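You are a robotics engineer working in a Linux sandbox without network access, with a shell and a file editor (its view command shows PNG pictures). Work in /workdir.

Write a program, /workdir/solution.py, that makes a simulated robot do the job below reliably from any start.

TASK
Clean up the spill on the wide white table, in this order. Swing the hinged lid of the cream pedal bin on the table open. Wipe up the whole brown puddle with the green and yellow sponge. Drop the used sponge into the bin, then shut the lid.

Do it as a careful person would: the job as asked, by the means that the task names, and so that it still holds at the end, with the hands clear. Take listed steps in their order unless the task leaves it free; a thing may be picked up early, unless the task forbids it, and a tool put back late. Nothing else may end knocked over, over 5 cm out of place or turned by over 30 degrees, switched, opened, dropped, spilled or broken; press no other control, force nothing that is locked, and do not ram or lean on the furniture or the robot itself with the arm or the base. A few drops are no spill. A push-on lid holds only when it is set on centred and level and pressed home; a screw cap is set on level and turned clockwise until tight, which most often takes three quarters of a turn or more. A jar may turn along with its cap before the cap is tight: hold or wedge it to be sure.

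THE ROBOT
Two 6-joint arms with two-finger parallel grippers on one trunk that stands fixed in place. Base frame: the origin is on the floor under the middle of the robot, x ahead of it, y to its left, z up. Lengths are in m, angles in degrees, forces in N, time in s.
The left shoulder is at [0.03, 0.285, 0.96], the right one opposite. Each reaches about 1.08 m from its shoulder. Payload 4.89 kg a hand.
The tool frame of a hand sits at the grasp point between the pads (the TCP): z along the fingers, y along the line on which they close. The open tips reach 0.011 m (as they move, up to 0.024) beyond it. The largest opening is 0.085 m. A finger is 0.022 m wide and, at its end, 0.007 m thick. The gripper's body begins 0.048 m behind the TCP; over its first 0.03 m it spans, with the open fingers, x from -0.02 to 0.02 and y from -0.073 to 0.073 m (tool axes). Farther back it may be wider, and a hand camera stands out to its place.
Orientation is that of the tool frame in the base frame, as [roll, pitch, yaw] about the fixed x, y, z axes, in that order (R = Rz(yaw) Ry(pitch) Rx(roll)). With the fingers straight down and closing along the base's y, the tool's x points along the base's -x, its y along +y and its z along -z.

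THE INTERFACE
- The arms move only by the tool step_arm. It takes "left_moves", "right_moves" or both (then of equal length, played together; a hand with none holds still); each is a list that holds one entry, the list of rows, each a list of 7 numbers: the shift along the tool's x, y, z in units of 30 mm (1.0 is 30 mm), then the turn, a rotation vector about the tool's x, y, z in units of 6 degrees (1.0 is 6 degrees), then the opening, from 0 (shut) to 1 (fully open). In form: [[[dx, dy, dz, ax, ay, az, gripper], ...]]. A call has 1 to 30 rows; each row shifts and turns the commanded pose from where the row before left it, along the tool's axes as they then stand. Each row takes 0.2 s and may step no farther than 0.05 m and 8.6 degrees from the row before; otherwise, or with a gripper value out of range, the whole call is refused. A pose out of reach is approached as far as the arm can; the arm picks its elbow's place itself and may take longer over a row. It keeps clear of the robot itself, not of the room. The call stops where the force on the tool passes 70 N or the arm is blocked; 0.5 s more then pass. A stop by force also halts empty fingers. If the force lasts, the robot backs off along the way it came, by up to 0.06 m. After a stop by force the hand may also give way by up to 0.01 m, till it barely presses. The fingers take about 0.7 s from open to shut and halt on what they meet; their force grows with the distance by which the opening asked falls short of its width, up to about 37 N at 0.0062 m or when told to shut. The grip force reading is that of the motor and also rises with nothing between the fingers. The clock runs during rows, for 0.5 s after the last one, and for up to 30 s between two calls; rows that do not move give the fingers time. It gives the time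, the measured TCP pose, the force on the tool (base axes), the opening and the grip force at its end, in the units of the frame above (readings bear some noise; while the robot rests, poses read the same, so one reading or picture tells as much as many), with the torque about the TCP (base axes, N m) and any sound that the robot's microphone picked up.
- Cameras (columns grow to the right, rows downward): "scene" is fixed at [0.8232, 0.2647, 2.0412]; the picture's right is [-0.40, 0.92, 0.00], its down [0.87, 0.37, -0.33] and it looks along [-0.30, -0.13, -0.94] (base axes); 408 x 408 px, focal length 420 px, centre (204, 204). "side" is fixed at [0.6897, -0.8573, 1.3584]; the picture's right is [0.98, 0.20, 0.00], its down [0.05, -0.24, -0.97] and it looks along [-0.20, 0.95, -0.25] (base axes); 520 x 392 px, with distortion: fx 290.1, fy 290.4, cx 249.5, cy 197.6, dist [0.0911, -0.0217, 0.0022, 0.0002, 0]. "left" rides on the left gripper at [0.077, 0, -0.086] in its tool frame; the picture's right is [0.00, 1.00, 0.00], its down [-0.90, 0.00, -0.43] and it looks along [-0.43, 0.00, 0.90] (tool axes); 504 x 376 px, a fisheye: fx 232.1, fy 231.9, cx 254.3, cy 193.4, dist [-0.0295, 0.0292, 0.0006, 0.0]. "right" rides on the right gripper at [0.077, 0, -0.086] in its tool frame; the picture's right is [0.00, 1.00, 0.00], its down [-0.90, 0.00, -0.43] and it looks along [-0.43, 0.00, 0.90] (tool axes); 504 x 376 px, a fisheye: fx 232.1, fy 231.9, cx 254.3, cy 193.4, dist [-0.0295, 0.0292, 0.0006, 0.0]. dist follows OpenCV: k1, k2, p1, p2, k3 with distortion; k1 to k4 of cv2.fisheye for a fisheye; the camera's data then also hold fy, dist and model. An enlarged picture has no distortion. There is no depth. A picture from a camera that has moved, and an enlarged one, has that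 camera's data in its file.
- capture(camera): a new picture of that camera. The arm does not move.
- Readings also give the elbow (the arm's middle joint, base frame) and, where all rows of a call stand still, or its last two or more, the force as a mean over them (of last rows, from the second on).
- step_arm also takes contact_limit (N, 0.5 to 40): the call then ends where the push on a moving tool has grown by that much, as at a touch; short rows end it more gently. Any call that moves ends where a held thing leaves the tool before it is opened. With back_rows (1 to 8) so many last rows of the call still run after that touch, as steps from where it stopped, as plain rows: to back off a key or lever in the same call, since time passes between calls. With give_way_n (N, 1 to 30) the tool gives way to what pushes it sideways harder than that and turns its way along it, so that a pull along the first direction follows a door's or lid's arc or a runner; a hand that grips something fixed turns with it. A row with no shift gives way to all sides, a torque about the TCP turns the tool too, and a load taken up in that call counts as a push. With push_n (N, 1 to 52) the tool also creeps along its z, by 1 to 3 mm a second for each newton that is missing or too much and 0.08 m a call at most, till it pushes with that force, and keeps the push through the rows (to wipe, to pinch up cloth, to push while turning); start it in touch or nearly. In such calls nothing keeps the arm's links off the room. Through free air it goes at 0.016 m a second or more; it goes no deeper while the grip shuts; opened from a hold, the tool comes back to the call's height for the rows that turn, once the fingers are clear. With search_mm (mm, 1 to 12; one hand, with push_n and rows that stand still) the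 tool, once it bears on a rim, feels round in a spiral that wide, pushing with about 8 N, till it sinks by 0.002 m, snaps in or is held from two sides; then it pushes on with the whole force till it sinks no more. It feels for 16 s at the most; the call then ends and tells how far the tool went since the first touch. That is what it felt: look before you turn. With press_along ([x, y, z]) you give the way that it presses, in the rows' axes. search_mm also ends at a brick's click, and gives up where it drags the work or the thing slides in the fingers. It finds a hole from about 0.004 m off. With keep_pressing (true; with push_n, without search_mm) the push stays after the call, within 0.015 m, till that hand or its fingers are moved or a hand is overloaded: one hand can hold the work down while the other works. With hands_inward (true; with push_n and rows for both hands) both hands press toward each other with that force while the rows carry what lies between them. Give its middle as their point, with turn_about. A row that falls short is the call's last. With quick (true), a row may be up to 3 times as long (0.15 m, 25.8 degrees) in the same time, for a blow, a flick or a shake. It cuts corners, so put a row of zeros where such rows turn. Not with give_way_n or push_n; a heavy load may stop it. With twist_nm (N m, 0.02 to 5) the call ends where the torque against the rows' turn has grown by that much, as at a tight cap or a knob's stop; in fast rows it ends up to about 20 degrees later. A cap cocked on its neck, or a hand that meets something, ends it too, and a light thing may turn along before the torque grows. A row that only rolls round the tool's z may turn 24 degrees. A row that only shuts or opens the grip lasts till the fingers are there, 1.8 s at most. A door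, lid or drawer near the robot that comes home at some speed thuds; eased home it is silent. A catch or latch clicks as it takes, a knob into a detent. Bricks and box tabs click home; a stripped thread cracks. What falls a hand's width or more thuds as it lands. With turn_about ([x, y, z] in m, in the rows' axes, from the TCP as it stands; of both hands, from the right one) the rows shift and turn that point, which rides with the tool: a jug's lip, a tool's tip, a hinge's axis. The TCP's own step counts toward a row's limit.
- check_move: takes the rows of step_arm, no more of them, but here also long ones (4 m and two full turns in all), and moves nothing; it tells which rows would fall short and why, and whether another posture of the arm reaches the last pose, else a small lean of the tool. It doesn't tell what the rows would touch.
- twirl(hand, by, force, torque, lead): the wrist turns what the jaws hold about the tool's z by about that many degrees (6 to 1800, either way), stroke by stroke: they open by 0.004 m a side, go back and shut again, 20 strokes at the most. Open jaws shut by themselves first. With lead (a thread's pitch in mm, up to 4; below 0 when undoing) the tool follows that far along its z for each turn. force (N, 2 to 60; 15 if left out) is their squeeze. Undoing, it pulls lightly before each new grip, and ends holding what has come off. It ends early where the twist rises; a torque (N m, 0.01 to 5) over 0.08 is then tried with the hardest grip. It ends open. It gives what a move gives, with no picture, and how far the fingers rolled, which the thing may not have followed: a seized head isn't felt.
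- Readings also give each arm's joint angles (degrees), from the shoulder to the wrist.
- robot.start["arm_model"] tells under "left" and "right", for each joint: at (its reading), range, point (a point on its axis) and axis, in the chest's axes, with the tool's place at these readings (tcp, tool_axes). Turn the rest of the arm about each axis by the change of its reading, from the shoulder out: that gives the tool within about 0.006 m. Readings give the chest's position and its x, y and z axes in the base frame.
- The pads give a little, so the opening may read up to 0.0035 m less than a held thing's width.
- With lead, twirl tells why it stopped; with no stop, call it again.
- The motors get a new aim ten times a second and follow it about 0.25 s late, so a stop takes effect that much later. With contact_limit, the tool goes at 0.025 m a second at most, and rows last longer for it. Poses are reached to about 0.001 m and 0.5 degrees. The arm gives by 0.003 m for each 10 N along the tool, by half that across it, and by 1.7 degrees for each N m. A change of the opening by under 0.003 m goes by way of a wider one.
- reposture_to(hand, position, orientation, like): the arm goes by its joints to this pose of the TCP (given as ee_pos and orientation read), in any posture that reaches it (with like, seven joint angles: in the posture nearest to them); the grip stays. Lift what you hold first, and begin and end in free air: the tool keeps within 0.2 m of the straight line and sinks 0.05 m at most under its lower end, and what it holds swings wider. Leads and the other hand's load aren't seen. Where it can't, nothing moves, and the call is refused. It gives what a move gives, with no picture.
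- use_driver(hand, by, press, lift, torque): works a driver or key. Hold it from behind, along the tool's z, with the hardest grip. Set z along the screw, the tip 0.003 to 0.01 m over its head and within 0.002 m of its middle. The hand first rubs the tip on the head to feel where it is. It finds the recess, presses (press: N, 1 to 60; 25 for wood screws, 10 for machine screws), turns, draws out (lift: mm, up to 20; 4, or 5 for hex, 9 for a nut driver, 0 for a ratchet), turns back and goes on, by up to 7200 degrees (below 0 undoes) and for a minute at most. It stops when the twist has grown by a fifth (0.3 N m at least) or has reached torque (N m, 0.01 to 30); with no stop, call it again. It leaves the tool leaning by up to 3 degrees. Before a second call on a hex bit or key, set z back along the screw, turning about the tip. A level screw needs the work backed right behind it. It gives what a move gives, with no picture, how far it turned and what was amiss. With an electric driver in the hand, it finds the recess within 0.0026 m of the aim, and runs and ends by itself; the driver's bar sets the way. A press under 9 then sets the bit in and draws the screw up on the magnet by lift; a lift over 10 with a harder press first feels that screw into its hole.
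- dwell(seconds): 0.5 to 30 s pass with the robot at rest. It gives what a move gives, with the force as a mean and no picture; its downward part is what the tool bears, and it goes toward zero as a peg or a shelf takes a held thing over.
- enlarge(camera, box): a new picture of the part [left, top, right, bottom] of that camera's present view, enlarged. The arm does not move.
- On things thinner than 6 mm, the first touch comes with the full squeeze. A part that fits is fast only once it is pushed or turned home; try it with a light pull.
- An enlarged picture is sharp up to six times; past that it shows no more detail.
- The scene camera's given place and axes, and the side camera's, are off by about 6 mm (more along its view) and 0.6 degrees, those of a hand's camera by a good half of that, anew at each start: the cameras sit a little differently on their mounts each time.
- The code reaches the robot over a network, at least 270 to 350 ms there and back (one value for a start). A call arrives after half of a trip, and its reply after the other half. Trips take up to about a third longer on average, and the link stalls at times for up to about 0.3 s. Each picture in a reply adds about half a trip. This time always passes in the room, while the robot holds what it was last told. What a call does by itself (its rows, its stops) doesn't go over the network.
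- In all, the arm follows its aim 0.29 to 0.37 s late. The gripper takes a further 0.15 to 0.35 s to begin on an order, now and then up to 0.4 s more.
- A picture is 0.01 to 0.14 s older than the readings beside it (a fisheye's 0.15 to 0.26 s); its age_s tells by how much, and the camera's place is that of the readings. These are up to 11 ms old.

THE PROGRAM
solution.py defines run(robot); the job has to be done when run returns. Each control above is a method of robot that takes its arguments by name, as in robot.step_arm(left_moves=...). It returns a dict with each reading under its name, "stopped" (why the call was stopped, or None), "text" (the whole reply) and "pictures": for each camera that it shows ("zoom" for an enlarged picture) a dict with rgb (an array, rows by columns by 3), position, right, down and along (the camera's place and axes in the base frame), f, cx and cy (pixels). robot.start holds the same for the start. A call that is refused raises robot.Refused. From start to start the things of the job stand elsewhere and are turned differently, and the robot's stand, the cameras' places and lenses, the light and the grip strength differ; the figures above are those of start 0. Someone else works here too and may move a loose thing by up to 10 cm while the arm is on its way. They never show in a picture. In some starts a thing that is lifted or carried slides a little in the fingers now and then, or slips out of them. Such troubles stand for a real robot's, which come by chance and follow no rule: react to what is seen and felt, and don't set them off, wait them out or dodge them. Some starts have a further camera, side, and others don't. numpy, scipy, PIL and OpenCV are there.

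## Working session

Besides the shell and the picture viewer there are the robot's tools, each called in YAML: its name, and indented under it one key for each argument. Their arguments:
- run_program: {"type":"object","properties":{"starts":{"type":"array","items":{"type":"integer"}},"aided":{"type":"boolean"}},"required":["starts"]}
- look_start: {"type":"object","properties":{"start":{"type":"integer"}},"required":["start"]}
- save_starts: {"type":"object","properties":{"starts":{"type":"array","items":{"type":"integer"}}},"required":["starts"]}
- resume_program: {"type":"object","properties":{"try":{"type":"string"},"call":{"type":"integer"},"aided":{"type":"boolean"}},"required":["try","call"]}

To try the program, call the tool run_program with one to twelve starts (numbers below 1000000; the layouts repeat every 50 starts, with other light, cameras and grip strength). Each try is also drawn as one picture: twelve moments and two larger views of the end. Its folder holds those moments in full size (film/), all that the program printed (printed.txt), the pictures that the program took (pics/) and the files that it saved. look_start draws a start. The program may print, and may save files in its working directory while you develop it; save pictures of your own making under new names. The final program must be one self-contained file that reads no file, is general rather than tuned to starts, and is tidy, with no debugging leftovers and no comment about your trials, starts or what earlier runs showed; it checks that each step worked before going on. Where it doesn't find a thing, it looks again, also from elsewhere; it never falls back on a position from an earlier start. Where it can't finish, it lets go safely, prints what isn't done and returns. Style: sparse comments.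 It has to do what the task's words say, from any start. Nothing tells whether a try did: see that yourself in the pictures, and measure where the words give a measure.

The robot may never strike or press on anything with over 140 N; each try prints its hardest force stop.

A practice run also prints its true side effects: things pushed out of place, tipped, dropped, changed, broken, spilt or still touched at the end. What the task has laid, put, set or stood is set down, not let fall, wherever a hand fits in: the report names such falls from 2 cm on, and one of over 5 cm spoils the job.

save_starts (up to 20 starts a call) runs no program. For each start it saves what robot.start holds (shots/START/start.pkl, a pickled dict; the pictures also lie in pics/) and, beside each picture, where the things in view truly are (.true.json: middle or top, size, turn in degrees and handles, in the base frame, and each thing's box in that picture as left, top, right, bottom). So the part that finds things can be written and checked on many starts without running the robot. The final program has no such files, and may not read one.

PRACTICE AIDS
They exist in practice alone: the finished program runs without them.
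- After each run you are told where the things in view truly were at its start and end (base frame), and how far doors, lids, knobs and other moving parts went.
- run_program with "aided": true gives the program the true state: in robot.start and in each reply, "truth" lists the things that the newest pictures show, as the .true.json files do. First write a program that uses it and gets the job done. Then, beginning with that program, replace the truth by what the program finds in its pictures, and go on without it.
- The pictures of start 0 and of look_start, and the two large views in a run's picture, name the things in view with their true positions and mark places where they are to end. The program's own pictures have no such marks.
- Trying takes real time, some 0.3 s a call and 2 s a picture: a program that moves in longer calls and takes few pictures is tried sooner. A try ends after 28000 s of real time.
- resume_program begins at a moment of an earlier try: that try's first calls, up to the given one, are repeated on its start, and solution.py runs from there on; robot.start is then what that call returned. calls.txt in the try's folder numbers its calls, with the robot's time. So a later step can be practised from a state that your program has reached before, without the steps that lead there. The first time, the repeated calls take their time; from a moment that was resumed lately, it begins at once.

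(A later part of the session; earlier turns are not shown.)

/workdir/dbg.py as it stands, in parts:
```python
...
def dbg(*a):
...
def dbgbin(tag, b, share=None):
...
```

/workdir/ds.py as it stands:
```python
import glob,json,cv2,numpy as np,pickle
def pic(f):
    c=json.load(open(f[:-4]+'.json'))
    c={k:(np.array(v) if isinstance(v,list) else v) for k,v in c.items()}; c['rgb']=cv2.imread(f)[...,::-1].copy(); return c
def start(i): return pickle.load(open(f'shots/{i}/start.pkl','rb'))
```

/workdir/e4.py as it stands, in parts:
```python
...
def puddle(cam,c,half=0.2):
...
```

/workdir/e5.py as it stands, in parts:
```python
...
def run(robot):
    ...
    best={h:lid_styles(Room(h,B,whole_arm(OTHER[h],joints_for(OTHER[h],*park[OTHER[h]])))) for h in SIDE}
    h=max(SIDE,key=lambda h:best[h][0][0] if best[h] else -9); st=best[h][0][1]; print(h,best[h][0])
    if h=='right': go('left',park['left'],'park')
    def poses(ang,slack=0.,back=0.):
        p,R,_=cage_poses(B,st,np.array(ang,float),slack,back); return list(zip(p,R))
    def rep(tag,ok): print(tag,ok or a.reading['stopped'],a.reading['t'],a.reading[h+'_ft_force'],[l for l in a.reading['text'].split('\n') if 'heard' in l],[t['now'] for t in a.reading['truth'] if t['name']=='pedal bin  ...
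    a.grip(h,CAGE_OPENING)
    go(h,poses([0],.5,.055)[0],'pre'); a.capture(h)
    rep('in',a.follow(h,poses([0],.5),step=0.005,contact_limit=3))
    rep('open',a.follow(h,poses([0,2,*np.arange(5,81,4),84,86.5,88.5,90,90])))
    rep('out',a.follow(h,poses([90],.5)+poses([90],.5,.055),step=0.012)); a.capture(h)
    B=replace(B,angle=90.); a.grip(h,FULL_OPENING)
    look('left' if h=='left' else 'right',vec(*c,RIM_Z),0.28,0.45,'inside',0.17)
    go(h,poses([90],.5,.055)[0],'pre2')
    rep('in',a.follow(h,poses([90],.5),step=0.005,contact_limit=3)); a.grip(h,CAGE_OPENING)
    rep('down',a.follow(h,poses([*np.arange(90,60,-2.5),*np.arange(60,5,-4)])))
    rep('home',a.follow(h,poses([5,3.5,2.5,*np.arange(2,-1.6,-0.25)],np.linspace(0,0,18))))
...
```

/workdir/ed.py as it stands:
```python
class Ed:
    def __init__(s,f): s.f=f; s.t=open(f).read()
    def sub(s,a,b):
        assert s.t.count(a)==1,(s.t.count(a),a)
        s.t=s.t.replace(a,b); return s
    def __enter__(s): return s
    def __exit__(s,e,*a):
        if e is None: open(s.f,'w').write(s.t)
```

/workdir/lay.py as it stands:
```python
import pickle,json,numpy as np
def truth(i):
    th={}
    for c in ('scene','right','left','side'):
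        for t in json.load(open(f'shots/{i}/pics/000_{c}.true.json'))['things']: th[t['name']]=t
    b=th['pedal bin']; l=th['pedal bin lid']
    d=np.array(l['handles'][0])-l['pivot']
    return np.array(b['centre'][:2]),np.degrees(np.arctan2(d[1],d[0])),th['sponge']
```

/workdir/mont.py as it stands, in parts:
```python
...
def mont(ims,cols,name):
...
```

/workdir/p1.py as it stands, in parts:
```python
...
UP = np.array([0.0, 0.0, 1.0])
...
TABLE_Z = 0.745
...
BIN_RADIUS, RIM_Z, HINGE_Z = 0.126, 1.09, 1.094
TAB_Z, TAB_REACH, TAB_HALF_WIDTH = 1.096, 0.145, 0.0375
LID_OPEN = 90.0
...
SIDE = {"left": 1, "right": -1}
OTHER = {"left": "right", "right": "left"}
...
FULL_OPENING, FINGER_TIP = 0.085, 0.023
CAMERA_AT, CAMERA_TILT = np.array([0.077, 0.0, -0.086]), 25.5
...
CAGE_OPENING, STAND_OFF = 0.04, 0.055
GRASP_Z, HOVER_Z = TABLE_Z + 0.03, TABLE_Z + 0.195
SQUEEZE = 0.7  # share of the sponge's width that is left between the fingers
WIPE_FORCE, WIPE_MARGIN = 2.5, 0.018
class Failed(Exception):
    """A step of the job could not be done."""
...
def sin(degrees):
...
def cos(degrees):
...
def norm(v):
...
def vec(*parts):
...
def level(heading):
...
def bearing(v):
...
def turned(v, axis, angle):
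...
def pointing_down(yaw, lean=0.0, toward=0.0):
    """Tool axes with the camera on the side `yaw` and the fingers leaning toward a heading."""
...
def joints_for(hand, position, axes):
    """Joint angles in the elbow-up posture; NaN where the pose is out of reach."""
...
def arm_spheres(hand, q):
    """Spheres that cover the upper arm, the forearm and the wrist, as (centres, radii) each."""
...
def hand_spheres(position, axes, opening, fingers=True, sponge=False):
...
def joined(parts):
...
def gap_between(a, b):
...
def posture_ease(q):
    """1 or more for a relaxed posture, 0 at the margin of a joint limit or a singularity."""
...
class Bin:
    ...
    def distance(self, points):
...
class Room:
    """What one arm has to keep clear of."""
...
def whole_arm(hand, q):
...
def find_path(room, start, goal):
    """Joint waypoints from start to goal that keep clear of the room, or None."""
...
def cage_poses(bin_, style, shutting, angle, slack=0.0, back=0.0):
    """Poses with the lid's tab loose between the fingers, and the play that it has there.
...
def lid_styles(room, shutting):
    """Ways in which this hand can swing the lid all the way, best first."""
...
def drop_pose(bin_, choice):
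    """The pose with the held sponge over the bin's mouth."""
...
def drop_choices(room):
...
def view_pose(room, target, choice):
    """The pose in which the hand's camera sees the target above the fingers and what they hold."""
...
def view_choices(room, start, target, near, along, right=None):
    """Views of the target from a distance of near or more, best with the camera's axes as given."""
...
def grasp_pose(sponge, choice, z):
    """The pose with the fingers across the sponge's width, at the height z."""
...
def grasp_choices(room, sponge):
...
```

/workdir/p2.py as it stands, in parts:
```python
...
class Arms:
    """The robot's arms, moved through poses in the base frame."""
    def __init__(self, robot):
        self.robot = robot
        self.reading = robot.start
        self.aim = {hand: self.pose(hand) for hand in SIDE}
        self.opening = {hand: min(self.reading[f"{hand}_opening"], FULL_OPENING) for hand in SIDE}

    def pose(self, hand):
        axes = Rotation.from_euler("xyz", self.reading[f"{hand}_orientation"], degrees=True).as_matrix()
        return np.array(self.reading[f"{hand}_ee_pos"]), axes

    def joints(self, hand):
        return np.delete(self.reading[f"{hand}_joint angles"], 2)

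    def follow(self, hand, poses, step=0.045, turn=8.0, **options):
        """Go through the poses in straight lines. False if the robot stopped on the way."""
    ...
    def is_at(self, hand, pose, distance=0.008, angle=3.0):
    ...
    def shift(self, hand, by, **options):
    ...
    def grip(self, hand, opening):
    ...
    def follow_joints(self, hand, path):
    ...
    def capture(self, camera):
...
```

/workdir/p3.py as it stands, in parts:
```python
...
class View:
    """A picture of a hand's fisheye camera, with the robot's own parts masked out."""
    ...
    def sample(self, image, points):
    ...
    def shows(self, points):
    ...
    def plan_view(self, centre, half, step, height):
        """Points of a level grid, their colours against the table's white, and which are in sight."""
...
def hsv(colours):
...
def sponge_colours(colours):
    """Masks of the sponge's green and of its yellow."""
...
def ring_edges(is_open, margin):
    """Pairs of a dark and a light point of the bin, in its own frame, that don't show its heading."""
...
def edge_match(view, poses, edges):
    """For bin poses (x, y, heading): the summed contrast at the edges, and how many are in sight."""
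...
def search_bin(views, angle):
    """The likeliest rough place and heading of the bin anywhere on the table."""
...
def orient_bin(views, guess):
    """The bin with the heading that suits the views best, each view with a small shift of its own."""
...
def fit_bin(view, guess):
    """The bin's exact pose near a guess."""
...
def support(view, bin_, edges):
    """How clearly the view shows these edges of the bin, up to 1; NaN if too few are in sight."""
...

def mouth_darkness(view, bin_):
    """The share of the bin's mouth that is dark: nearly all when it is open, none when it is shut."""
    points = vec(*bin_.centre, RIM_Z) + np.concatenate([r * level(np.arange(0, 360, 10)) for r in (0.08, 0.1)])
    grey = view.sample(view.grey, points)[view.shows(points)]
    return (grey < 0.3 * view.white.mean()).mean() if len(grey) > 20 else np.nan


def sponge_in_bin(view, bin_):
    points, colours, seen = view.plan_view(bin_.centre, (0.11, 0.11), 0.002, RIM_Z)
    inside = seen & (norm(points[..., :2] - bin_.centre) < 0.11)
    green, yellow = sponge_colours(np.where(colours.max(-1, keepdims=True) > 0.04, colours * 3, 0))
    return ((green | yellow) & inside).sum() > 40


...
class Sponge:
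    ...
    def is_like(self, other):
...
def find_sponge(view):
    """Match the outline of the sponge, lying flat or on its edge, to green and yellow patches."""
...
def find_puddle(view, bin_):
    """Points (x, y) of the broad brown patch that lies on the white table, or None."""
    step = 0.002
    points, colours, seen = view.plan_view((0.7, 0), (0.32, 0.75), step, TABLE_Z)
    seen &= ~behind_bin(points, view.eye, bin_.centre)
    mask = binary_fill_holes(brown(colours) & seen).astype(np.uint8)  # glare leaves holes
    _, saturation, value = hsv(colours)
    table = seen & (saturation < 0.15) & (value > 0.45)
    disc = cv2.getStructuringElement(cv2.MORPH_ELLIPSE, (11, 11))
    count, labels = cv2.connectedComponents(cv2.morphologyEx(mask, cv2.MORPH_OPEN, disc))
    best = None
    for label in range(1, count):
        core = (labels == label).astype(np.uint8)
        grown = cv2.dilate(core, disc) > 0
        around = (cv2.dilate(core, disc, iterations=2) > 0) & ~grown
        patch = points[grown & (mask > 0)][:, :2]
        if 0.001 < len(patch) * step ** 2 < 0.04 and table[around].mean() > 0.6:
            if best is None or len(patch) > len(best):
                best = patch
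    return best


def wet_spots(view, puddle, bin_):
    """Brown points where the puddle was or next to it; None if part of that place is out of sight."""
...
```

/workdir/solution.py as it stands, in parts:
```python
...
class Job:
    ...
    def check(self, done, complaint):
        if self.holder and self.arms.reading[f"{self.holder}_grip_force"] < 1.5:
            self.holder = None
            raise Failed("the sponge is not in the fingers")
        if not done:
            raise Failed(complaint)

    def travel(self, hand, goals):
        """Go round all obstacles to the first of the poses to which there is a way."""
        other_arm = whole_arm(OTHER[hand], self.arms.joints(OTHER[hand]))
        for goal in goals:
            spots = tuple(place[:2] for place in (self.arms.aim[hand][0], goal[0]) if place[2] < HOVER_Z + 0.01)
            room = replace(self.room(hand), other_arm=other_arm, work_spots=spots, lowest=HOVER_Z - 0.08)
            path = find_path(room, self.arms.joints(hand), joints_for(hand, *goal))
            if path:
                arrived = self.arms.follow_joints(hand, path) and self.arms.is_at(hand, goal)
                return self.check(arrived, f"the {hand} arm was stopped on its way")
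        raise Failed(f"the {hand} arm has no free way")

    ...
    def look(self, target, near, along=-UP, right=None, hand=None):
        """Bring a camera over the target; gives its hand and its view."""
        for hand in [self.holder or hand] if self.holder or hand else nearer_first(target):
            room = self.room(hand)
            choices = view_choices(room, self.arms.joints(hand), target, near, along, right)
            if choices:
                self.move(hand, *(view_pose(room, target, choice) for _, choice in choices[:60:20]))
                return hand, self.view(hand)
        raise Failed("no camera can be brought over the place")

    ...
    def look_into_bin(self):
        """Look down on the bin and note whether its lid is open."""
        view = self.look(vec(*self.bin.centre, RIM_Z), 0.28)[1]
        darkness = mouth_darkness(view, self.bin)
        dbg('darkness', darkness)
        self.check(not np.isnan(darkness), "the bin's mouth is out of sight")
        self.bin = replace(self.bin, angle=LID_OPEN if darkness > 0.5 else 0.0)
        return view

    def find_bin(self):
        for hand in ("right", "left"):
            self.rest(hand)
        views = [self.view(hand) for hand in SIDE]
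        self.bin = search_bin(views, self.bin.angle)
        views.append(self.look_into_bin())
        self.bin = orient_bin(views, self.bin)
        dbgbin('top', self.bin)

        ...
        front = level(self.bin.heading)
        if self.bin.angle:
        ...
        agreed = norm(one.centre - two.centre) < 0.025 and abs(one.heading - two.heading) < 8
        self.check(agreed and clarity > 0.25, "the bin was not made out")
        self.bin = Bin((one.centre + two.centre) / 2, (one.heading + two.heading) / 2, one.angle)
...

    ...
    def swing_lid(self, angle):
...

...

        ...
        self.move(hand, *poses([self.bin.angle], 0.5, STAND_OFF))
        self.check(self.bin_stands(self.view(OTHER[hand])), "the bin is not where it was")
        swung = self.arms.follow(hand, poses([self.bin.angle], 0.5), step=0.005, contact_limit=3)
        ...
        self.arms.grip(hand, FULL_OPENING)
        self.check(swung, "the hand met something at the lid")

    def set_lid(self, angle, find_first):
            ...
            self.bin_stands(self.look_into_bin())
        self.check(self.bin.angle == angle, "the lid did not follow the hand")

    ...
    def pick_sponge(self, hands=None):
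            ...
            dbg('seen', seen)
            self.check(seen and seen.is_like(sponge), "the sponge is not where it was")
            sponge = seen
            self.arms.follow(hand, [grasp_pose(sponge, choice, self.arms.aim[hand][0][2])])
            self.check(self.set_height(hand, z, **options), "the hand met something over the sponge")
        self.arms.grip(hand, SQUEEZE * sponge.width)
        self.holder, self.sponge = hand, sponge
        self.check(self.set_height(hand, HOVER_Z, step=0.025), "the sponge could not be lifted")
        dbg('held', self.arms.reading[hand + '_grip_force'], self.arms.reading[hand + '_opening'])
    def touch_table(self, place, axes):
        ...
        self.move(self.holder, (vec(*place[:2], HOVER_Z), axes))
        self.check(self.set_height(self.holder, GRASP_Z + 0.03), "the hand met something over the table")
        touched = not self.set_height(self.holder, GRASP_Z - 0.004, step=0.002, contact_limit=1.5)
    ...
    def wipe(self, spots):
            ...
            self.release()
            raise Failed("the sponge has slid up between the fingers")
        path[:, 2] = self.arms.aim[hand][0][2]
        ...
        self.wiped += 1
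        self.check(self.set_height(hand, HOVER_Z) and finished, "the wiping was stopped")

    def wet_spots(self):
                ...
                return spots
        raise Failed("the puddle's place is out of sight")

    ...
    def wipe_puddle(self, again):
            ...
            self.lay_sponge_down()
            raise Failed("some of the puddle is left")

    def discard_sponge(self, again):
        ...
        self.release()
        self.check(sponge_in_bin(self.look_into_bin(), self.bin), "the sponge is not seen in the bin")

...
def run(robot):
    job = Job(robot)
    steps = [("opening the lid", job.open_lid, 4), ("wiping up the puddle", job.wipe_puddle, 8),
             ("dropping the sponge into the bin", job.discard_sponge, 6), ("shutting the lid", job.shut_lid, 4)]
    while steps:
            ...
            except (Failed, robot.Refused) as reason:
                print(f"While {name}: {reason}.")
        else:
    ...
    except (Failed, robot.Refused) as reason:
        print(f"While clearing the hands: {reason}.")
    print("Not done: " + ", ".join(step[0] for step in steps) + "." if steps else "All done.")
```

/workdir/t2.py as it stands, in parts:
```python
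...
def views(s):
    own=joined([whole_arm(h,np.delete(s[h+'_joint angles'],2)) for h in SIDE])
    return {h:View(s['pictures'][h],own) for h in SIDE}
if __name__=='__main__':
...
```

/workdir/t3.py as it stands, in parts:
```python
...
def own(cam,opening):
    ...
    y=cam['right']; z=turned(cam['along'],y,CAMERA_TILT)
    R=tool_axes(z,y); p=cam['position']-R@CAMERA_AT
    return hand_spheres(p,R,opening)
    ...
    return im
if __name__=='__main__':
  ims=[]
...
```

View /workdir/v/m.png

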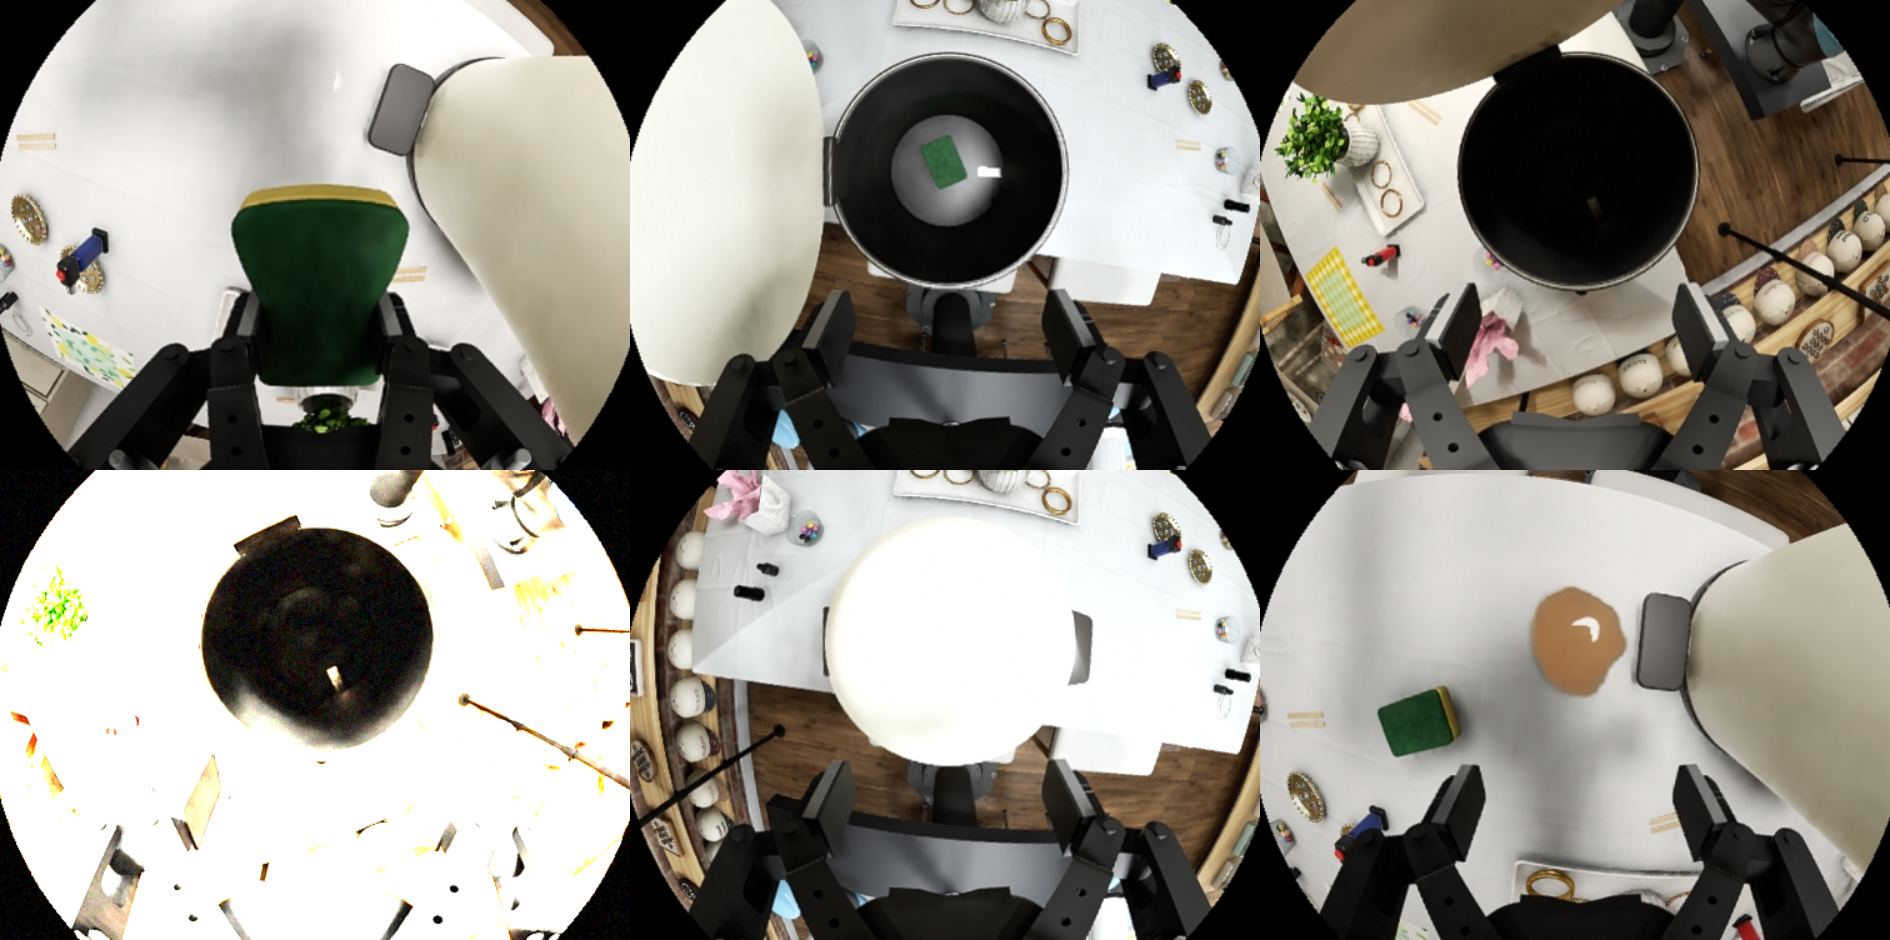

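```bash
cd /workdir && cat > t6.py <<'E'
from t3 import *
import sys
def enh(f,c):
    cam=pic(f); v=View(cam,own(cam,0.085))
    P,C,seen=v.plan_view(c,(0.12,0.12),0.0006,TABLE_Z)
    C=C[::-1,::-1]
    a=np.clip(C*200,0,255).astype(np.uint8)
    d=cv2.GaussianBlur(((C[...,0]-C[...,2])/(C.mean(2)+.01)).astype(np.float32),(0,0),2)
    b=cv2.applyColorMap(np.clip((d+0.05)*1200,0,255).astype(np.uint8),cv2.COLORMAP_JET)[...,::-1]
    g=C.mean(2).astype(np.float32); g=cv2.GaussianBlur(g,(0,0),2)-cv2.GaussianBlur(g,(0,0),25)
    return [a,b,np.repeat(np.clip(128+g*2500,0,255).astype(np.uint8)[...,None],3,2)]
if __name__=='__main__':
    c=np.array(eval(sys.argv[1])); mont(sum([enh(f,c) for f in sys.argv[2:]],[]),3,'v/m.png')
E
python3 t6.py "[0.665,-0.127]" runs/009_start27/pics/042_right.png runs/009_start27/pics/067_right.png; ls runs/009_start27/film
```

```text
00_0s.png
01_18s.png
02_42s.png
03_55s.png
04_66s.png
05_87s.png
06_99s.png
07_129s.png
08_146s.png
09_167s.png
10_200s.png
11_222s.png
```

View /workdir/v/m.png

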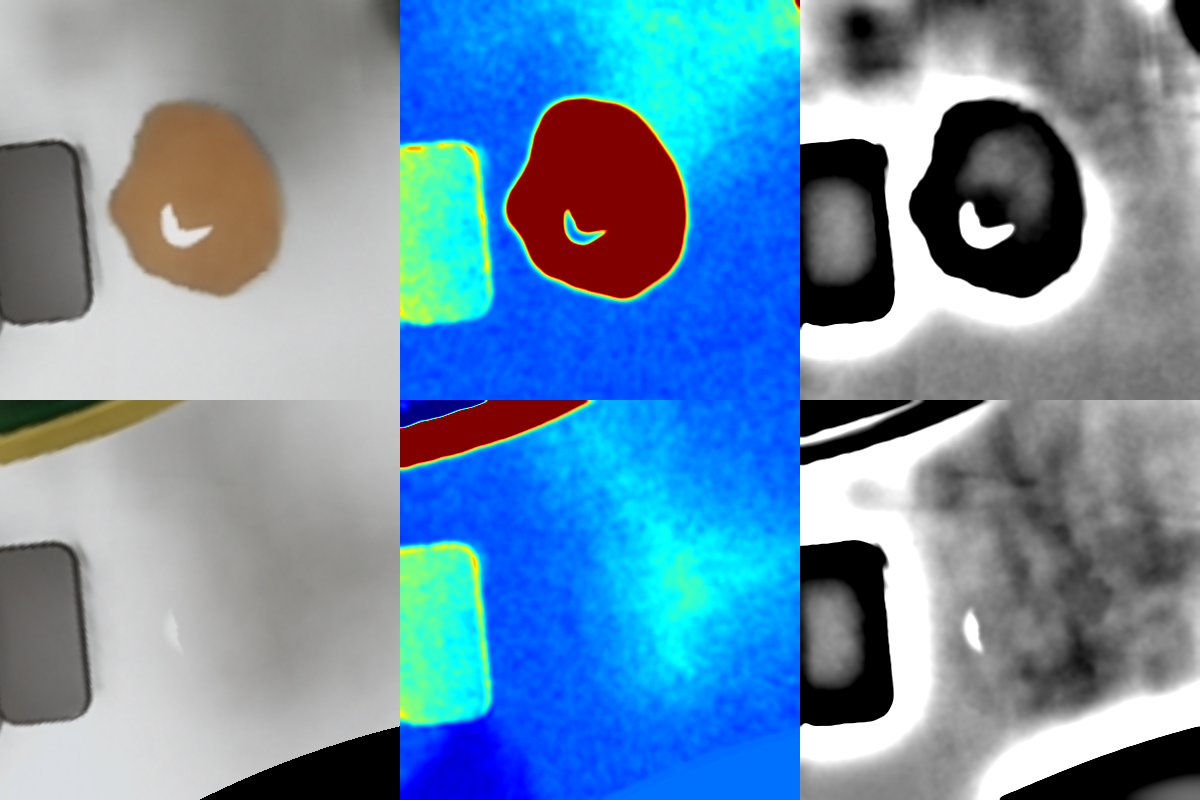

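```bash
cd /workdir && cat > t7.py <<'E'
from t3 import *
cam0=start(0)['pictures']['right']
T=[truth(i) for i in range(40)]
def fake(h,pose):
    p,R=pose; cam=dict(cam0); cam['position']=p+R@CAMERA_AT; cam['right']=R[:,1]; cam['along']=turned(R[:,2],R[:,1],-CAMERA_TILT); cam['down']=np.cross(cam['along'],cam['right'])
    q=joints_for(h,*pose); v=View(cam,whole_arm(h,q)); v.usable[335:]=0; return v,q
for h,s in SIDE.items():
  for az in (35,50,65):
    for lean in (0,25,35,45):
        pose=(np.array([0.38,0.55*s,1.3]),pointing_down(180-az*s,lean,-az*s)); v,q=fake(h,pose)
        n=[edge_match(v,[*c,th],ring_edges(False,0.004))[1] for c,th,_ in T]
        sp=np.mean([v.shows(np.array(t[2]['corners'])).all() for t in T])
        pu=np.mean([v.shows(vec(0.66,y,TABLE_Z)+0.08*level(np.arange(0,360,30))).all() for y in (-0.135,-0.08,-0.02)])
        print(h,az,lean,q.round(),'ease %.1f'%posture_ease(q),'ring',min(n),int(np.median(n)),'sponge',sp,'pud %.1f'%pu)
E
python3 t7.py; cat > t8.py <<'E'
from t3 import *
from t2 import views
def stat(v,p):
    C=vec(*(v.sample(v.rgb[...,k],vec(p[:,0],p[:,1],TABLE_Z)) for k in range(3)))/v.white
    m=p.mean(0); ring=vec(*m,TABLE_Z)+(norm(p-m).max()+0.012)*level(np.arange(0,360,6))
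    D=vec(*(v.sample(v.rgb[...,k],ring) for k in range(3)))/v.white
    h,s,val=hsv(C[None])[:,0]; return np.array([np.median(h),np.median(s),np.median(val),np.median(val)/np.median(D.max(1))])
R=[]
for i in range(40):
    c,th,_=truth(i)
    for v in views(start(i)).values():
        p=find_puddle(v,Bin(c,th)); R.append(stat(v,p))
R=np.array(R); print(R.min(0),np.median(R,0),R.max(0))
c,th,_=truth(34)
for f in ('031_right','032_left','036_right','041_left'):
    cam=pic(f'runs/009_start34/pics/{f}.png'); v=View(cam,own(cam,0.085)); p=find_puddle(v,Bin(c,th)); print(f,None if p is None else (p.mean(0),stat(v,p)))
E
python3 t8.py
```

```text
left 35 0 [-45. -18.  81.  63.  90. -80.] ease 2.8 ring 30 47 sponge 0.125 pud 0.0
left 35 25 [ -65.  -25.   87.   58.   65. -101.] ease 2.1 ring 48 63 sponge 0.775 pud 1.0
left 35 35 [ -73.  -26.   89.   51.   57. -111.] ease 1.8 ring 63 66 sponge 1.0 pud 1.0
left 35 45 [ -79.  -26.   91.   42.   50. -122.] ease 1.5 ring 58 66 sponge 1.0 pud 1.0
left 50 0 [-45. -18.  81.  63.  90. -95.] ease 2.8 ring 42 64 sponge 0.625 pud 1.0
left 50 25 [ -63.  -20.   83.   52.   67. -116.] ease 2.2 ring 53 63 sponge 0.6 pud 1.0
left 50 35 [ -70.  -20.   84.   45.   60. -125.] ease 1.9 ring 61 66 sponge 1.0 pud 1.0
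left 50 45 [ -75.  -19.   85.   36.   54. -134.] ease 1.7 ring 50 66 sponge 1.0 pud 1.0
left 65 0 [ -45.  -18.   81.   63.   90. -110.] ease 2.8 ring 42 53 sponge 0.75 pud 1.0
left 65 25 [ -61.  -16.   79.   48.   70. -129.] ease 2.1 ring 49 61 sponge 0.975 pud 1.0
left 65 35 [ -66.  -14.   79.   40.   64. -137.] ease 1.7 ring 60 66 sponge 1.0 pud 1.0
left 65 45 [ -70.  -12.   79.   32.   60. -145.] ease 1.3 ring 46 66 sponge 1.0 pud 1.0
right 35 0 [-45. -18.  81.  63.  90. -80.] ease 2.8 ring 0 0 sponge 0.925 pud 0.0
right 35 25 [ -65.  -25.   87.   58.   65. -101.] ease 2.1 ring 14 42 sponge 1.0 pud 1.0
right 35 35 [ -73.  -26.   89.   51.   57. -111.] ease 1.8 ring 49 60 sponge 1.0 pud 1.0
right 35 45 [ -79.  -26.   91.   42.   50. -122.] ease 1.5 ring 63 72 sponge 1.0 pud 1.0
right 50 0 [-45. -18.  81.  63.  90. -95.] ease 2.8 ring 9 13 sponge 0.8 pud 1.0
right 50 25 [ -63.  -20.   83.   52.   67. -116.] ease 2.2 ring 20 41 sponge 1.0 pud 1.0
right 50 35 [ -70.  -20.   84.   45.   60. -125.] ease 1.9 ring 34 42 sponge 1.0 pud 1.0
right 50 45 [ -75.  -19.   85.   36.   54. -134.] ease 1.7 ring 55 72 sponge 1.0 pud 1.0
right 65 0 [ -45.  -18.   81.   63.   90. -110.] ease 2.8 ring 18 24 sponge 0.525 pud 1.0
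right 65 25 [ -61.  -16.   79.   48.   70. -129.] ease 2.1 ring 66 72 sponge 1.0 pud 1.0
right 65 35 [ -66.  -14.   79.   40.   64. -137.] ease 1.7 ring 57 72 sponge 1.0 pud 1.0
right 65 45 [ -70.  -12.   79.   32.   60. -145.] ease 1.3 ring 62 72 sponge 0.925 pud 1.0
[29.39   0.346  0.732  0.712] [32.351  0.435  0.801  0.757] [35.336  0.476  0.862  0.859]
031_right None
032_left None
036_right (array([0.42 , 0.226]), array([31.152,  0.508,  0.44 ,  0.735]))
041_left (array([ 0.666, -0.029]), array([29.507,  0.501,  0.685,  0.674]))
```

```bash
cd /workdir && python3 - <<'E'
from ed import Ed
with Ed('p3.py') as e:
    e.sub('''    best = None
    for label in range(1, count):''','''    best, best_score = None, 0.001
    for label in range(1, count):''')
    e.sub('''        patch = points[grown & (mask > 0)][:, :2]
        if 0.001 < len(patch) * step ** 2 < 0.04 and table[around].mean() > 0.6:
            if best is None or len(patch) > len(best):
                best = patch
''','''        patch = grown & (mask > 0)
        score = patch.sum() * step ** 2 * table[around].mean() ** 4
        if score > best_score and np.median(value[patch]) > 0.5:
            best, best_score = points[patch][:, :2], score
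''')
    e.sub('''    points, colours, seen = view.plan_view(bin_.centre, (0.11, 0.11), 0.002, RIM_Z)
    inside = seen & (norm(points[..., :2] - bin_.centre) < 0.11)
    green, yellow = sponge_colours(np.where(colours.max(-1, keepdims=True) > 0.04, colours * 3, 0))
    return ((green | yellow) & inside).sum() > 40
''','''    """Whether the sponge shows in the bin, whose inside may be nearly black."""
    points, colours, seen = view.plan_view(bin_.centre, (0.11, 0.11), 0.002, RIM_Z)
    inside = seen & (norm(points[..., :2] - bin_.centre) < 0.105)
    green, yellow = sponge_colours(cv2.GaussianBlur(colours, (0, 0), 1.5) * 8 + 0.02)
    return ((green | yellow) & inside).sum() > 40
''')
E
cat > p4.py <<'E'
from p3 import *


# ---------------------------------------------------------------- the job

REST = {hand: (np.array([0.33, 0.58 * side, 1.3]), pointing_down(180 - 60 * side, 35, -60 * side))
        for hand, side in SIDE.items()}
LOOKOUTS = [(0.68, -0.3), (0.68, 0.0), (0.68, -0.6), (0.68, 0.3), (0.68, 0.6)]
OPENING_ANGLES = [0, 2, *np.arange(5, 82, 4), 84, 86.5, 88.5, LID_OPEN, LID_OPEN]
SHUTTING_ANGLES = [*np.arange(LID_OPEN, 60, -2.5), *np.arange(60, 5, -4), 5, 3.5, *np.arange(2.5, -1.6, -0.25)]


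class Job:
    def __init__(self, robot):
        self.arms = Arms(robot)
        self.holder = None  # the hand that holds the sponge
        self.sponge = None
        self.puddle = None
        self.wiping_rounds = 0
        self.let_go_over_bin = False
        self.bin = search_bin([self.view(hand) for hand in SIDE], 0.0)
        self.bin_is_known = False

    # Getting about.

    def room(self, hand):
        resting = whole_arm(OTHER[hand], joints_for(OTHER[hand], *REST[OTHER[hand]]))
        return Room(hand, self.bin, resting, self.arms.opening[hand], hand == self.holder)

    def check_grip(self):
        if self.holder and self.arms.reading[f"{self.holder}_grip_force"] < 1.5:
            self.holder = None
            raise Failed("the sponge is not in the fingers")

    def check(self, holds, complaint):
        self.check_grip()
        if not holds:
            raise Failed(complaint)

    def choose_hand(self, plan, hands=SIDE):
        """The hand with the best plan, rather one that is out already, and its best few choices."""
        plans = {hand: plan(self.room(hand)) for hand in hands}
        scores = {hand: choices[0][0] - 0.3 * self.arms.is_at(hand, REST[hand])
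                  for hand, choices in plans.items() if choices}
        self.check(scores, "the place is out of reach")
        hand = max(scores, key=scores.get)
        return hand, [choice for _, choice in plans[hand][:60:20]]

    def travel(self, hand, goals):
        """Go round all obstacles to the first of the poses to which there is a way."""
        other_arm = whole_arm(OTHER[hand], self.arms.joints(OTHER[hand]))
        for goal in goals:
            spots = tuple(place[:2] for place in (self.arms.aim[hand][0], goal[0]) if place[2] < HOVER_Z + 0.1)
            room = replace(self.room(hand), other_arm=other_arm, work_spots=spots, lowest=HOVER_Z - 0.08)
            path = find_path(room, self.arms.joints(hand), joints_for(hand, *goal))
            if path:
                arrived = self.arms.follow_joints(hand, path) and self.arms.is_at(hand, goal)
                return self.check(arrived, f"the {hand} arm was stopped on its way")
        raise Failed(f"the {hand} arm has no free way")

    def rest(self, *hands):
        for hand in hands:
            if not self.arms.is_at(hand, REST[hand]):
                self.travel(hand, [REST[hand]])

    def move(self, hand, *goals):
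        self.rest(OTHER[hand])
        self.travel(hand, goals)

    def set_height(self, hand, z, **options):
        return self.arms.shift(hand, (z - self.arms.aim[hand][0][2]) * UP, **options)

    def recover(self):
        """Open the empty hands and lift the hands off the table."""
        for hand in SIDE:
            if hand != self.holder:
                self.arms.grip(hand, FULL_OPENING)
            if self.arms.aim[hand][0][2] < HOVER_Z - 0.01:
                self.set_height(hand, HOVER_Z)

    # Looking.

    def view(self, hand):
        parts = [whole_arm(side, self.arms.joints(side)) for side in SIDE]
        if self.holder:
            parts.append(hand_spheres(*self.arms.pose(self.holder), 0, sponge=True))
        return View(self.arms.capture(hand), joined(parts))

    def look(self, target, near, along=-UP, right=None, hand=None):
        """Bring a camera over the target; gives its hand and its view."""
        hand = self.holder or hand
        hand, choices = self.choose_hand(
            lambda room: view_choices(room, self.arms.joints(room.hand), target, near, along, right),
            [hand] if hand else SIDE)
        self.move(hand, *(view_pose(self.room(hand), target, choice) for choice in choices))
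        return hand, self.view(hand)

    def survey(self):
        """Views from where the hands are, then from all over the table."""
        for hand in ("right", "left"):
            yield self.view(hand)
        for place in LOOKOUTS:
            yield self.look(vec(*place, TABLE_Z), 0.5)[1]

    # The bin.

    def look_into_bin(self):
        """Look down on the bin and note whether its lid is open."""
        view = self.look(vec(*self.bin.centre, RIM_Z), 0.28)[1]
        darkness = mouth_darkness(view, self.bin)
        dbg('darkness', darkness)
        self.bin_is_known &= darkness < 0.15 or darkness > 0.85
        self.bin = replace(self.bin, angle=LID_OPEN if darkness > 0.5 else 0.0)
        return view

    def find_bin(self):
        if self.bin_is_known:
            return
        if self.holder:
            self.lay_sponge_down()
        self.rest("right", "left")
        views = [self.view(hand) for hand in SIDE]
        self.bin = search_bin(views, self.bin.angle)
        dbgbin('rest', self.bin)
        views.append(self.look_into_bin())
        self.bin = orient_bin(views, self.bin)
        dbgbin('top', self.bin)

        # Two close views, one upside down, cancel the error of the camera's mount.
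        front = level(self.bin.heading)
        if self.bin.angle:
            sight = vec(*self.bin.centre, RIM_Z), 0.28, -UP
        else:
            sight = vec(*self.bin.centre, TAB_Z) + BIN_RADIUS * front, 0.2, -cos(28) * UP - sin(28) * front
        hand, first = self.look(*sight)
        second = self.look(*sight, right=-first.axes[0], hand=hand)[1]
        one, two = fit_bin(first, self.bin), fit_bin(second, self.bin)
        clarity = (support(first, one, heading_edges) + support(second, two, heading_edges)) / 2
        dbgbin('one', one, clarity); dbgbin('two', two)
        agreed = norm(one.centre - two.centre) < 0.025 and abs(one.heading - two.heading) < 8
        self.check(agreed and clarity > 0.25, "the bin was not made out")
        self.bin = Bin((one.centre + two.centre) / 2, (one.heading + two.heading) / 2, one.angle)
        self.bin_is_known = True
        dbgbin('mean', self.bin)

    def check_bin(self, hand):
        """See with a resting hand's camera that the bin still stands where it was measured."""
        view = self.view(hand)
        seen = fit_bin(view, self.bin)
        dbgbin('watch', seen, support(view, seen, ring_edges))
        if norm(seen.centre - self.bin.centre) > 0.022 or support(view, seen, ring_edges) < 0.2:
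            self.bin_is_known = False
            raise Failed("the bin is not where it was")

    def swing_lid(self, angle):
        shutting = angle == 0
        hand, (style, *_) = self.choose_hand(lambda room: lid_styles(room, shutting))
        dbg('lid', hand, style)

        def poses(angles, slack=0.0, back=0.0):
            return list(zip(*cage_poses(self.bin, style, shutting, np.array(angles), slack, back)[:2]))

        self.arms.grip(hand, FULL_OPENING if shutting else CAGE_OPENING)
        self.move(hand, *poses([self.bin.angle], 0.5, STAND_OFF))
        self.check_bin(OTHER[hand])
        swung = self.arms.follow(hand, poses([self.bin.angle], 0.5), step=0.005, contact_limit=3)
        if swung:
            self.arms.grip(hand, CAGE_OPENING)
            swung = self.arms.follow(hand, poses(SHUTTING_ANGLES if shutting else OPENING_ANGLES))
            dbg('swung', self.arms.reading[hand + '_ft_force'])
        if swung:
            self.bin = replace(self.bin, angle=angle)
            self.arms.follow(hand, poses([angle], 0.5), step=0.012)
        self.arms.shift(hand, -STAND_OFF * self.arms.aim[hand][1][:, 2], step=0.012)
        self.arms.grip(hand, FULL_OPENING)
        self.bin_is_known = swung
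        self.check(swung, "the hand met something at the lid")

    def set_lid(self, angle):
        self.find_bin()
        if self.bin.angle != angle:
            self.swing_lid(angle)
            self.look_into_bin()
        self.bin_is_known &= self.bin.angle == angle
        self.check(self.bin_is_known, "the lid did not follow the hand")

    # The sponge.

    def seek_sponge(self):
        return next(filter(None, map(find_sponge, self.survey())), None)

    def pick_sponge(self, sponge, hands=None):
        self.check(sponge, "the sponge was not found")
        hand, (choice, *_) = self.choose_hand(lambda room: grasp_choices(room, sponge), hands or SIDE)
        dbg('grasp', hand, choice, sponge.centre, round(sponge.heading), sponge.width)
        self.move(hand, grasp_pose(sponge, choice, HOVER_Z))
        for z, options in ((TABLE_Z + sponge.height + 0.05, {}), (GRASP_Z, {"step": 0.005, "contact_limit": 3})):
            seen = find_sponge(self.view(hand))
            dbg('seen', seen and (seen.centre, round(seen.heading), seen.width))
            self.check(seen and seen.is_like(sponge), "the sponge is not where it was")
            sponge = seen
            self.arms.follow(hand, [grasp_pose(sponge, choice, self.arms.aim[hand][0][2])])
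            self.check(self.set_height(hand, z, **options), "the hand met something over the sponge")
        self.arms.grip(hand, SQUEEZE * sponge.width)
        self.holder, self.sponge, self.let_go_over_bin = hand, sponge, False
        self.check(self.set_height(hand, HOVER_Z, step=0.025), "the sponge could not be lifted")
        dbg('held', self.arms.reading[hand + '_grip_force'], self.arms.reading[hand + '_opening'])

    def touch_table(self, place, axes):
        """Bring the held sponge down on the table; False if it does not stand out of the fingers."""
        self.move(self.holder, (vec(*place[:2], HOVER_Z), axes))
        self.check(self.set_height(self.holder, GRASP_Z + 0.03), "the hand met something over the table")
        touched = not self.set_height(self.holder, GRASP_Z - 0.004, step=0.002, contact_limit=1.5)
        self.check_grip()
        dbg('touch', touched, self.arms.aim[self.holder][0])
        return touched

    def release(self):
        self.holder = None
        self.recover()

    def plan_wiping(self, spots, gap):
        plan = plan_wiping(self.room(self.holder), self.arms.joints(self.holder), spots, self.sponge.width, gap)
        self.check(plan, "the puddle's place is out of reach")
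        return plan

    def lay_sponge_down(self):
        """On the puddle's place, which is known to be free."""
        path, axes = self.plan_wiping(self.puddle.mean(0)[None], 0.02)
        self.touch_table(path.mean(0), axes)
        self.release()

    # The puddle.

    def measure_puddle(self):
        for view in self.survey():
            rough = find_puddle(view, self.bin)
            if rough is not None:
                close = find_puddle(self.look(vec(*rough.mean(0), TABLE_Z), 0.3)[1], self.bin)
                if close is not None and norm(close.mean(0) - rough.mean(0)) < 0.04:
                    dbg('puddle', rough.mean(0), len(rough), close.mean(0), len(close))
                    return close if len(close) > 0.85 * len(rough) else np.vstack([rough, close])
        raise Failed("the puddle was not found")

    def wipe(self, spots):
        """Wipe over the spots and back; later rounds go closer to the bin."""
        hand = self.holder
        path, axes = self.plan_wiping(spots, 0.002 - 0.005 * min(self.wiping_rounds, 3))
        if not self.touch_table(path[0], axes):
            self.release()
            raise Failed("the sponge has slid up between the fingers")
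        path[:, 2] = self.arms.aim[hand][0][2]
        self.wiping_rounds += 1
        finished = self.arms.follow(hand, [(point, axes) for point in [*path[1:], *path[-2::-1]]], push_n=WIPE_FORCE)
        dbg('wiped', finished, len(path), self.arms.aim[hand][0], self.arms.reading[hand + '_grip_force'])
        self.check(self.set_height(hand, HOVER_Z) and finished, "the wiping was stopped")

    def leftovers(self):
        target = vec(*self.puddle.mean(0), TABLE_Z)
        away = level(bearing(target - vec(*self.bin.centre, 0)))
        for tilt in (0, 25):
            spots = wet_spots(self.look(target, 0.32, -cos(tilt) * UP - sin(tilt) * away)[1], self.puddle, self.bin)
            dbg('wet', None if spots is None else len(spots))
            if spots is not None:
                return spots
        raise Failed("the puddle's place is out of sight")

    # The steps. Each can be called again after it has failed.

    def open_lid(self):
        self.set_lid(LID_OPEN)

    def wipe_puddle(self):
        self.set_lid(LID_OPEN)
        if self.puddle is None:
            self.puddle = self.measure_puddle()
        spots = self.leftovers() if self.wiping_rounds else self.puddle
        for _ in range(3):
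            if len(spots):
                if not self.holder:
                    self.pick_sponge(self.seek_sponge())
                self.check_bin(OTHER[self.holder])
                self.wipe(spots)
                spots = self.leftovers()
        if len(spots):
            self.lay_sponge_down()
            raise Failed("some of the puddle is left")

    def discard_sponge(self):
        self.set_lid(LID_OPEN)
        if not self.holder:
            if sponge_in_bin(self.look_into_bin(), self.bin):
                return
            sponge = self.seek_sponge()
            if sponge is None and self.let_go_over_bin:  # it lies in the dark of the bin
                return
            self.pick_sponge(sponge)
        if not drop_choices(self.room(self.holder)):
            other = OTHER[self.holder]
            self.lay_sponge_down()
            self.pick_sponge(self.seek_sponge(), [other])
        hand, choices = self.choose_hand(drop_choices, [self.holder])
        dbg('drop', hand, choices[0])
        self.move(hand, *(drop_pose(self.bin, choice) for choice in choices))
        self.check_bin(OTHER[hand])
        self.release()
        self.let_go_over_bin = True
        self.check(sponge_in_bin(self.look_into_bin(), self.bin), "the sponge is not seen in the bin")

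    def shut_lid(self):
        self.set_lid(0.0)

    def clear_hands(self):
        if self.holder:
            self.lay_sponge_down()
        self.rest(*SIDE)

    def insist(self, name, step, attempts):
        for attempt in range(attempts):
            try:
                self.recover()
                step()
                return True
            except (Failed, self.arms.robot.Refused) as reason:
                print(f"While {name}: {reason}.")
        return False


def run(robot):
    job = Job(robot)
    steps = [("opening the lid", job.open_lid, 5), ("wiping up the puddle", job.wipe_puddle, 10),
             ("dropping the sponge into the bin", job.discard_sponge, 8), ("shutting the lid", job.shut_lid, 5)]
    while steps and job.insist(*steps[0]):
        steps.pop(0)
    undone = [name for name, _, _ in steps]
    if not job.insist("clearing the hands", job.clear_hands, 3):
        undone.append("clearing the hands")
    print(f"Not done: {', '.join(undone)}." if undone else "All done.")
E
cat > mock.py <<'E'
"""Kinematic mock: planning only, true places instead of vision."""
import sys,time,importlib,subprocess
import numpy as np
src=''
import re
for f in ('p1.py','p2.py','p3.py','p4.py'):
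    src+=re.sub(r'^from p\d import \*\n','',open(f).read(),flags=re.M)+'\n'
import types
S=types.ModuleType('S'); sys.modules['S']=S; exec(src,S.__dict__)
from S import *
from ds import start
from lay import truth
np.set_printoptions(precision=2,suppress=True,linewidth=200)
class Robot:
    class Refused(Exception): pass
    def __init__(s,i,W):
        st=start(i); s.W=W; s.t=0; s.rows=0
        s.pose={h:(np.array(st[h+'_ee_pos']),Rotation.from_euler('xyz',st[h+'_orientation'],degrees=True).as_matrix()) for h in SIDE}
        s.op={h:0.085 for h in SIDE}; s.hold=None; s.start=s.read(); s.worst=(9,None); s.ease=9; s.minx=9
    def read(s,stopped=None):
        r={'stopped':stopped,'text':'','t':s.t}
        for h in SIDE:
            p,R=s.pose[h]; q=joints_for(h,p,R); assert not np.isnan(q).any()
            r.update({h+'_ee_pos':p,h+'_orientation':Rotation.from_matrix(R).as_euler('xyz',degrees=True),h+'_opening':s.op[h],h+'_joint angles':np.insert(q,2,0),h+'_grip_force':6*(s.hold==h),h+'_ft_force':0})
        return r
    def step_arm(s,left_moves=None,right_moves=None,contact_limit=None,push_n=None):
        h='left' if left_moves else 'right'; rows=(left_moves or right_moves)[0]; W=s.W; job=W['job']
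        assert len(rows)<=30
        s.t+=0.9
        for r in rows:
            p,R=s.pose[h]; r=np.array(r); assert norm(r[:3])*.03<=.05 and norm(r[3:6])*6<=8.6 and 0<=r[6]<=1
            p=p+R@r[:3]*.03; R=R@Rotation.from_rotvec(r[3:6]*6,degrees=True).as_matrix(); s.pose[h]=p,R; s.t+=.2; s.op[h]=r[6]*.085
            q=joints_for(h,p,R); s.ease=min(s.ease,posture_ease(q))
            if s.op[h]<0.05 and p[2]<0.79 and not s.hold: s.hold=h
            if s.hold==h and s.op[h]>0.08:
                s.hold=None
                if p[2]>1: W['in']=True
                else: W['sponge']=Sponge(p[:2],float(bearing(R[:,0])),.06,.032)
            if s.hold==h: s.minx=min(s.minx,p[0])
            if push_n: W['wiped']=True
            if W['travel']:
                o=whole_arm(OTHER[h],joints_for(OTHER[h],*s.pose[OTHER[h]])); c,rad=joined([whole_arm(h,q),hand_spheres(p,R,s.op[h],sponge=s.hold==h)]); a=arm_spheres(h,q)
                c,rad=joined(a+[hand_spheres(p,R,s.op[h],sponge=s.hold==h)])
                g=min((replace(W['bin'],angle=job.bin.angle).distance(c)-rad).min(),gap_between((c,rad),o))
                if g<s.worst[0]: s.worst=(round(float(g),3),round(s.t))
            if contact_limit==1.5 and p[2]<0.782: return s.read('touch')
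        return s.read()
def trial(i,B,sp,pc,verbose=False):
    W={'bin':B,'sponge':sp,'in':False,'wiped':False,'travel':False}; log=[]
    S.dbg=lambda *a: log.append(a); S.dbgbin=lambda *a:None
    class V: pass
    def view(self,hand):
        W['job']=self; v=V(); p,R=self.arms.pose(hand); v.axes=[R[:,1]]; return v
    S.Job.view=view
    S.search_bin=lambda v,a: replace(B,angle=a); S.orient_bin=S.fit_bin=lambda v,g: g; S.support=lambda *a:.6
    S.mouth_darkness=lambda v,b: float(b.angle>0); S.sponge_in_bin=lambda v,b: W['in']; S.find_sponge=lambda v: W['sponge']
    g=vec(*np.meshgrid(np.arange(-.06,.06,.004),np.arange(-.06,.06,.004))).reshape(-1,2); pud=pc+g[norm(g/[.056,.052])<1]
    S.find_puddle=lambda v,b: pud; S.wet_spots=lambda v,p,b: pud[:0] if W['wiped'] else pud
    if not hasattr(S,'_fj'): S._fj=S.Arms.follow_joints; S._fp=S.find_path; S._ch=S.Job.choose_hand
    def fj(self,h,path):
        W['travel']=True; r=S._fj(self,h,path); W['travel']=False; return r
    S.Arms.follow_joints=fj; slow=[0,0]
    def fp(*a):
        t=time.time(); r=S._fp(*a); slow[0]=max(slow[0],time.time()-t); slow[1]+=r is None; return r
    S.find_path=fp; out=[]
    S.print=lambda s: out.append(s)
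    R=Robot(i,W); t=time.time(); S.run(R)
    hands=''.join(l[1][0] for l in log if l[0] in('lid','grasp','drop'))
    drop=[l[2][[0,2,4]] for l in log if l[0]=='drop']
    print(i,B.centre,round(B.heading),hands,drop,'sim',round(R.t),'cpu',round(time.time()-t),'slow %.1f nopath %d'%tuple(slow),'gap',R.worst,'ease %.2f'%R.ease,'minx %.2f'%R.minx,out,flush=True)
    if verbose: [print('   ',*l) for l in log]
def layout(i):
    import t2
    c,th,sp=truth(i); k=np.array(sp['corners']); e=max([k[1]-k[0],k[2]-k[1]],key=norm); B=Bin(c,th)
    return B,Sponge(np.array(sp['centre'][:2]),float(bearing(e)),.06,.032),t2.find_puddle(t2.views(start(i))['right'],B).mean(0)
if __name__=='__main__':
    for i in eval(sys.argv[1]): trial(i,*layout(i),verbose=len(sys.argv)>2)
E
export OMP_NUM_THREADS=1 OPENBLAS_NUM_THREADS=1; (python3 mock.py "range(0,40,2)" > v/a.txt 2>&1 &  python3 mock.py "range(1,40,2)" > v/b.txt 2>&1; wait); cat v/a.txt v/b.txt | sort -n | cut -c1-260
```

```text
Still running in the background as job /tmp/bash_jobs.1000/406744409e45 (pid 2643).
```

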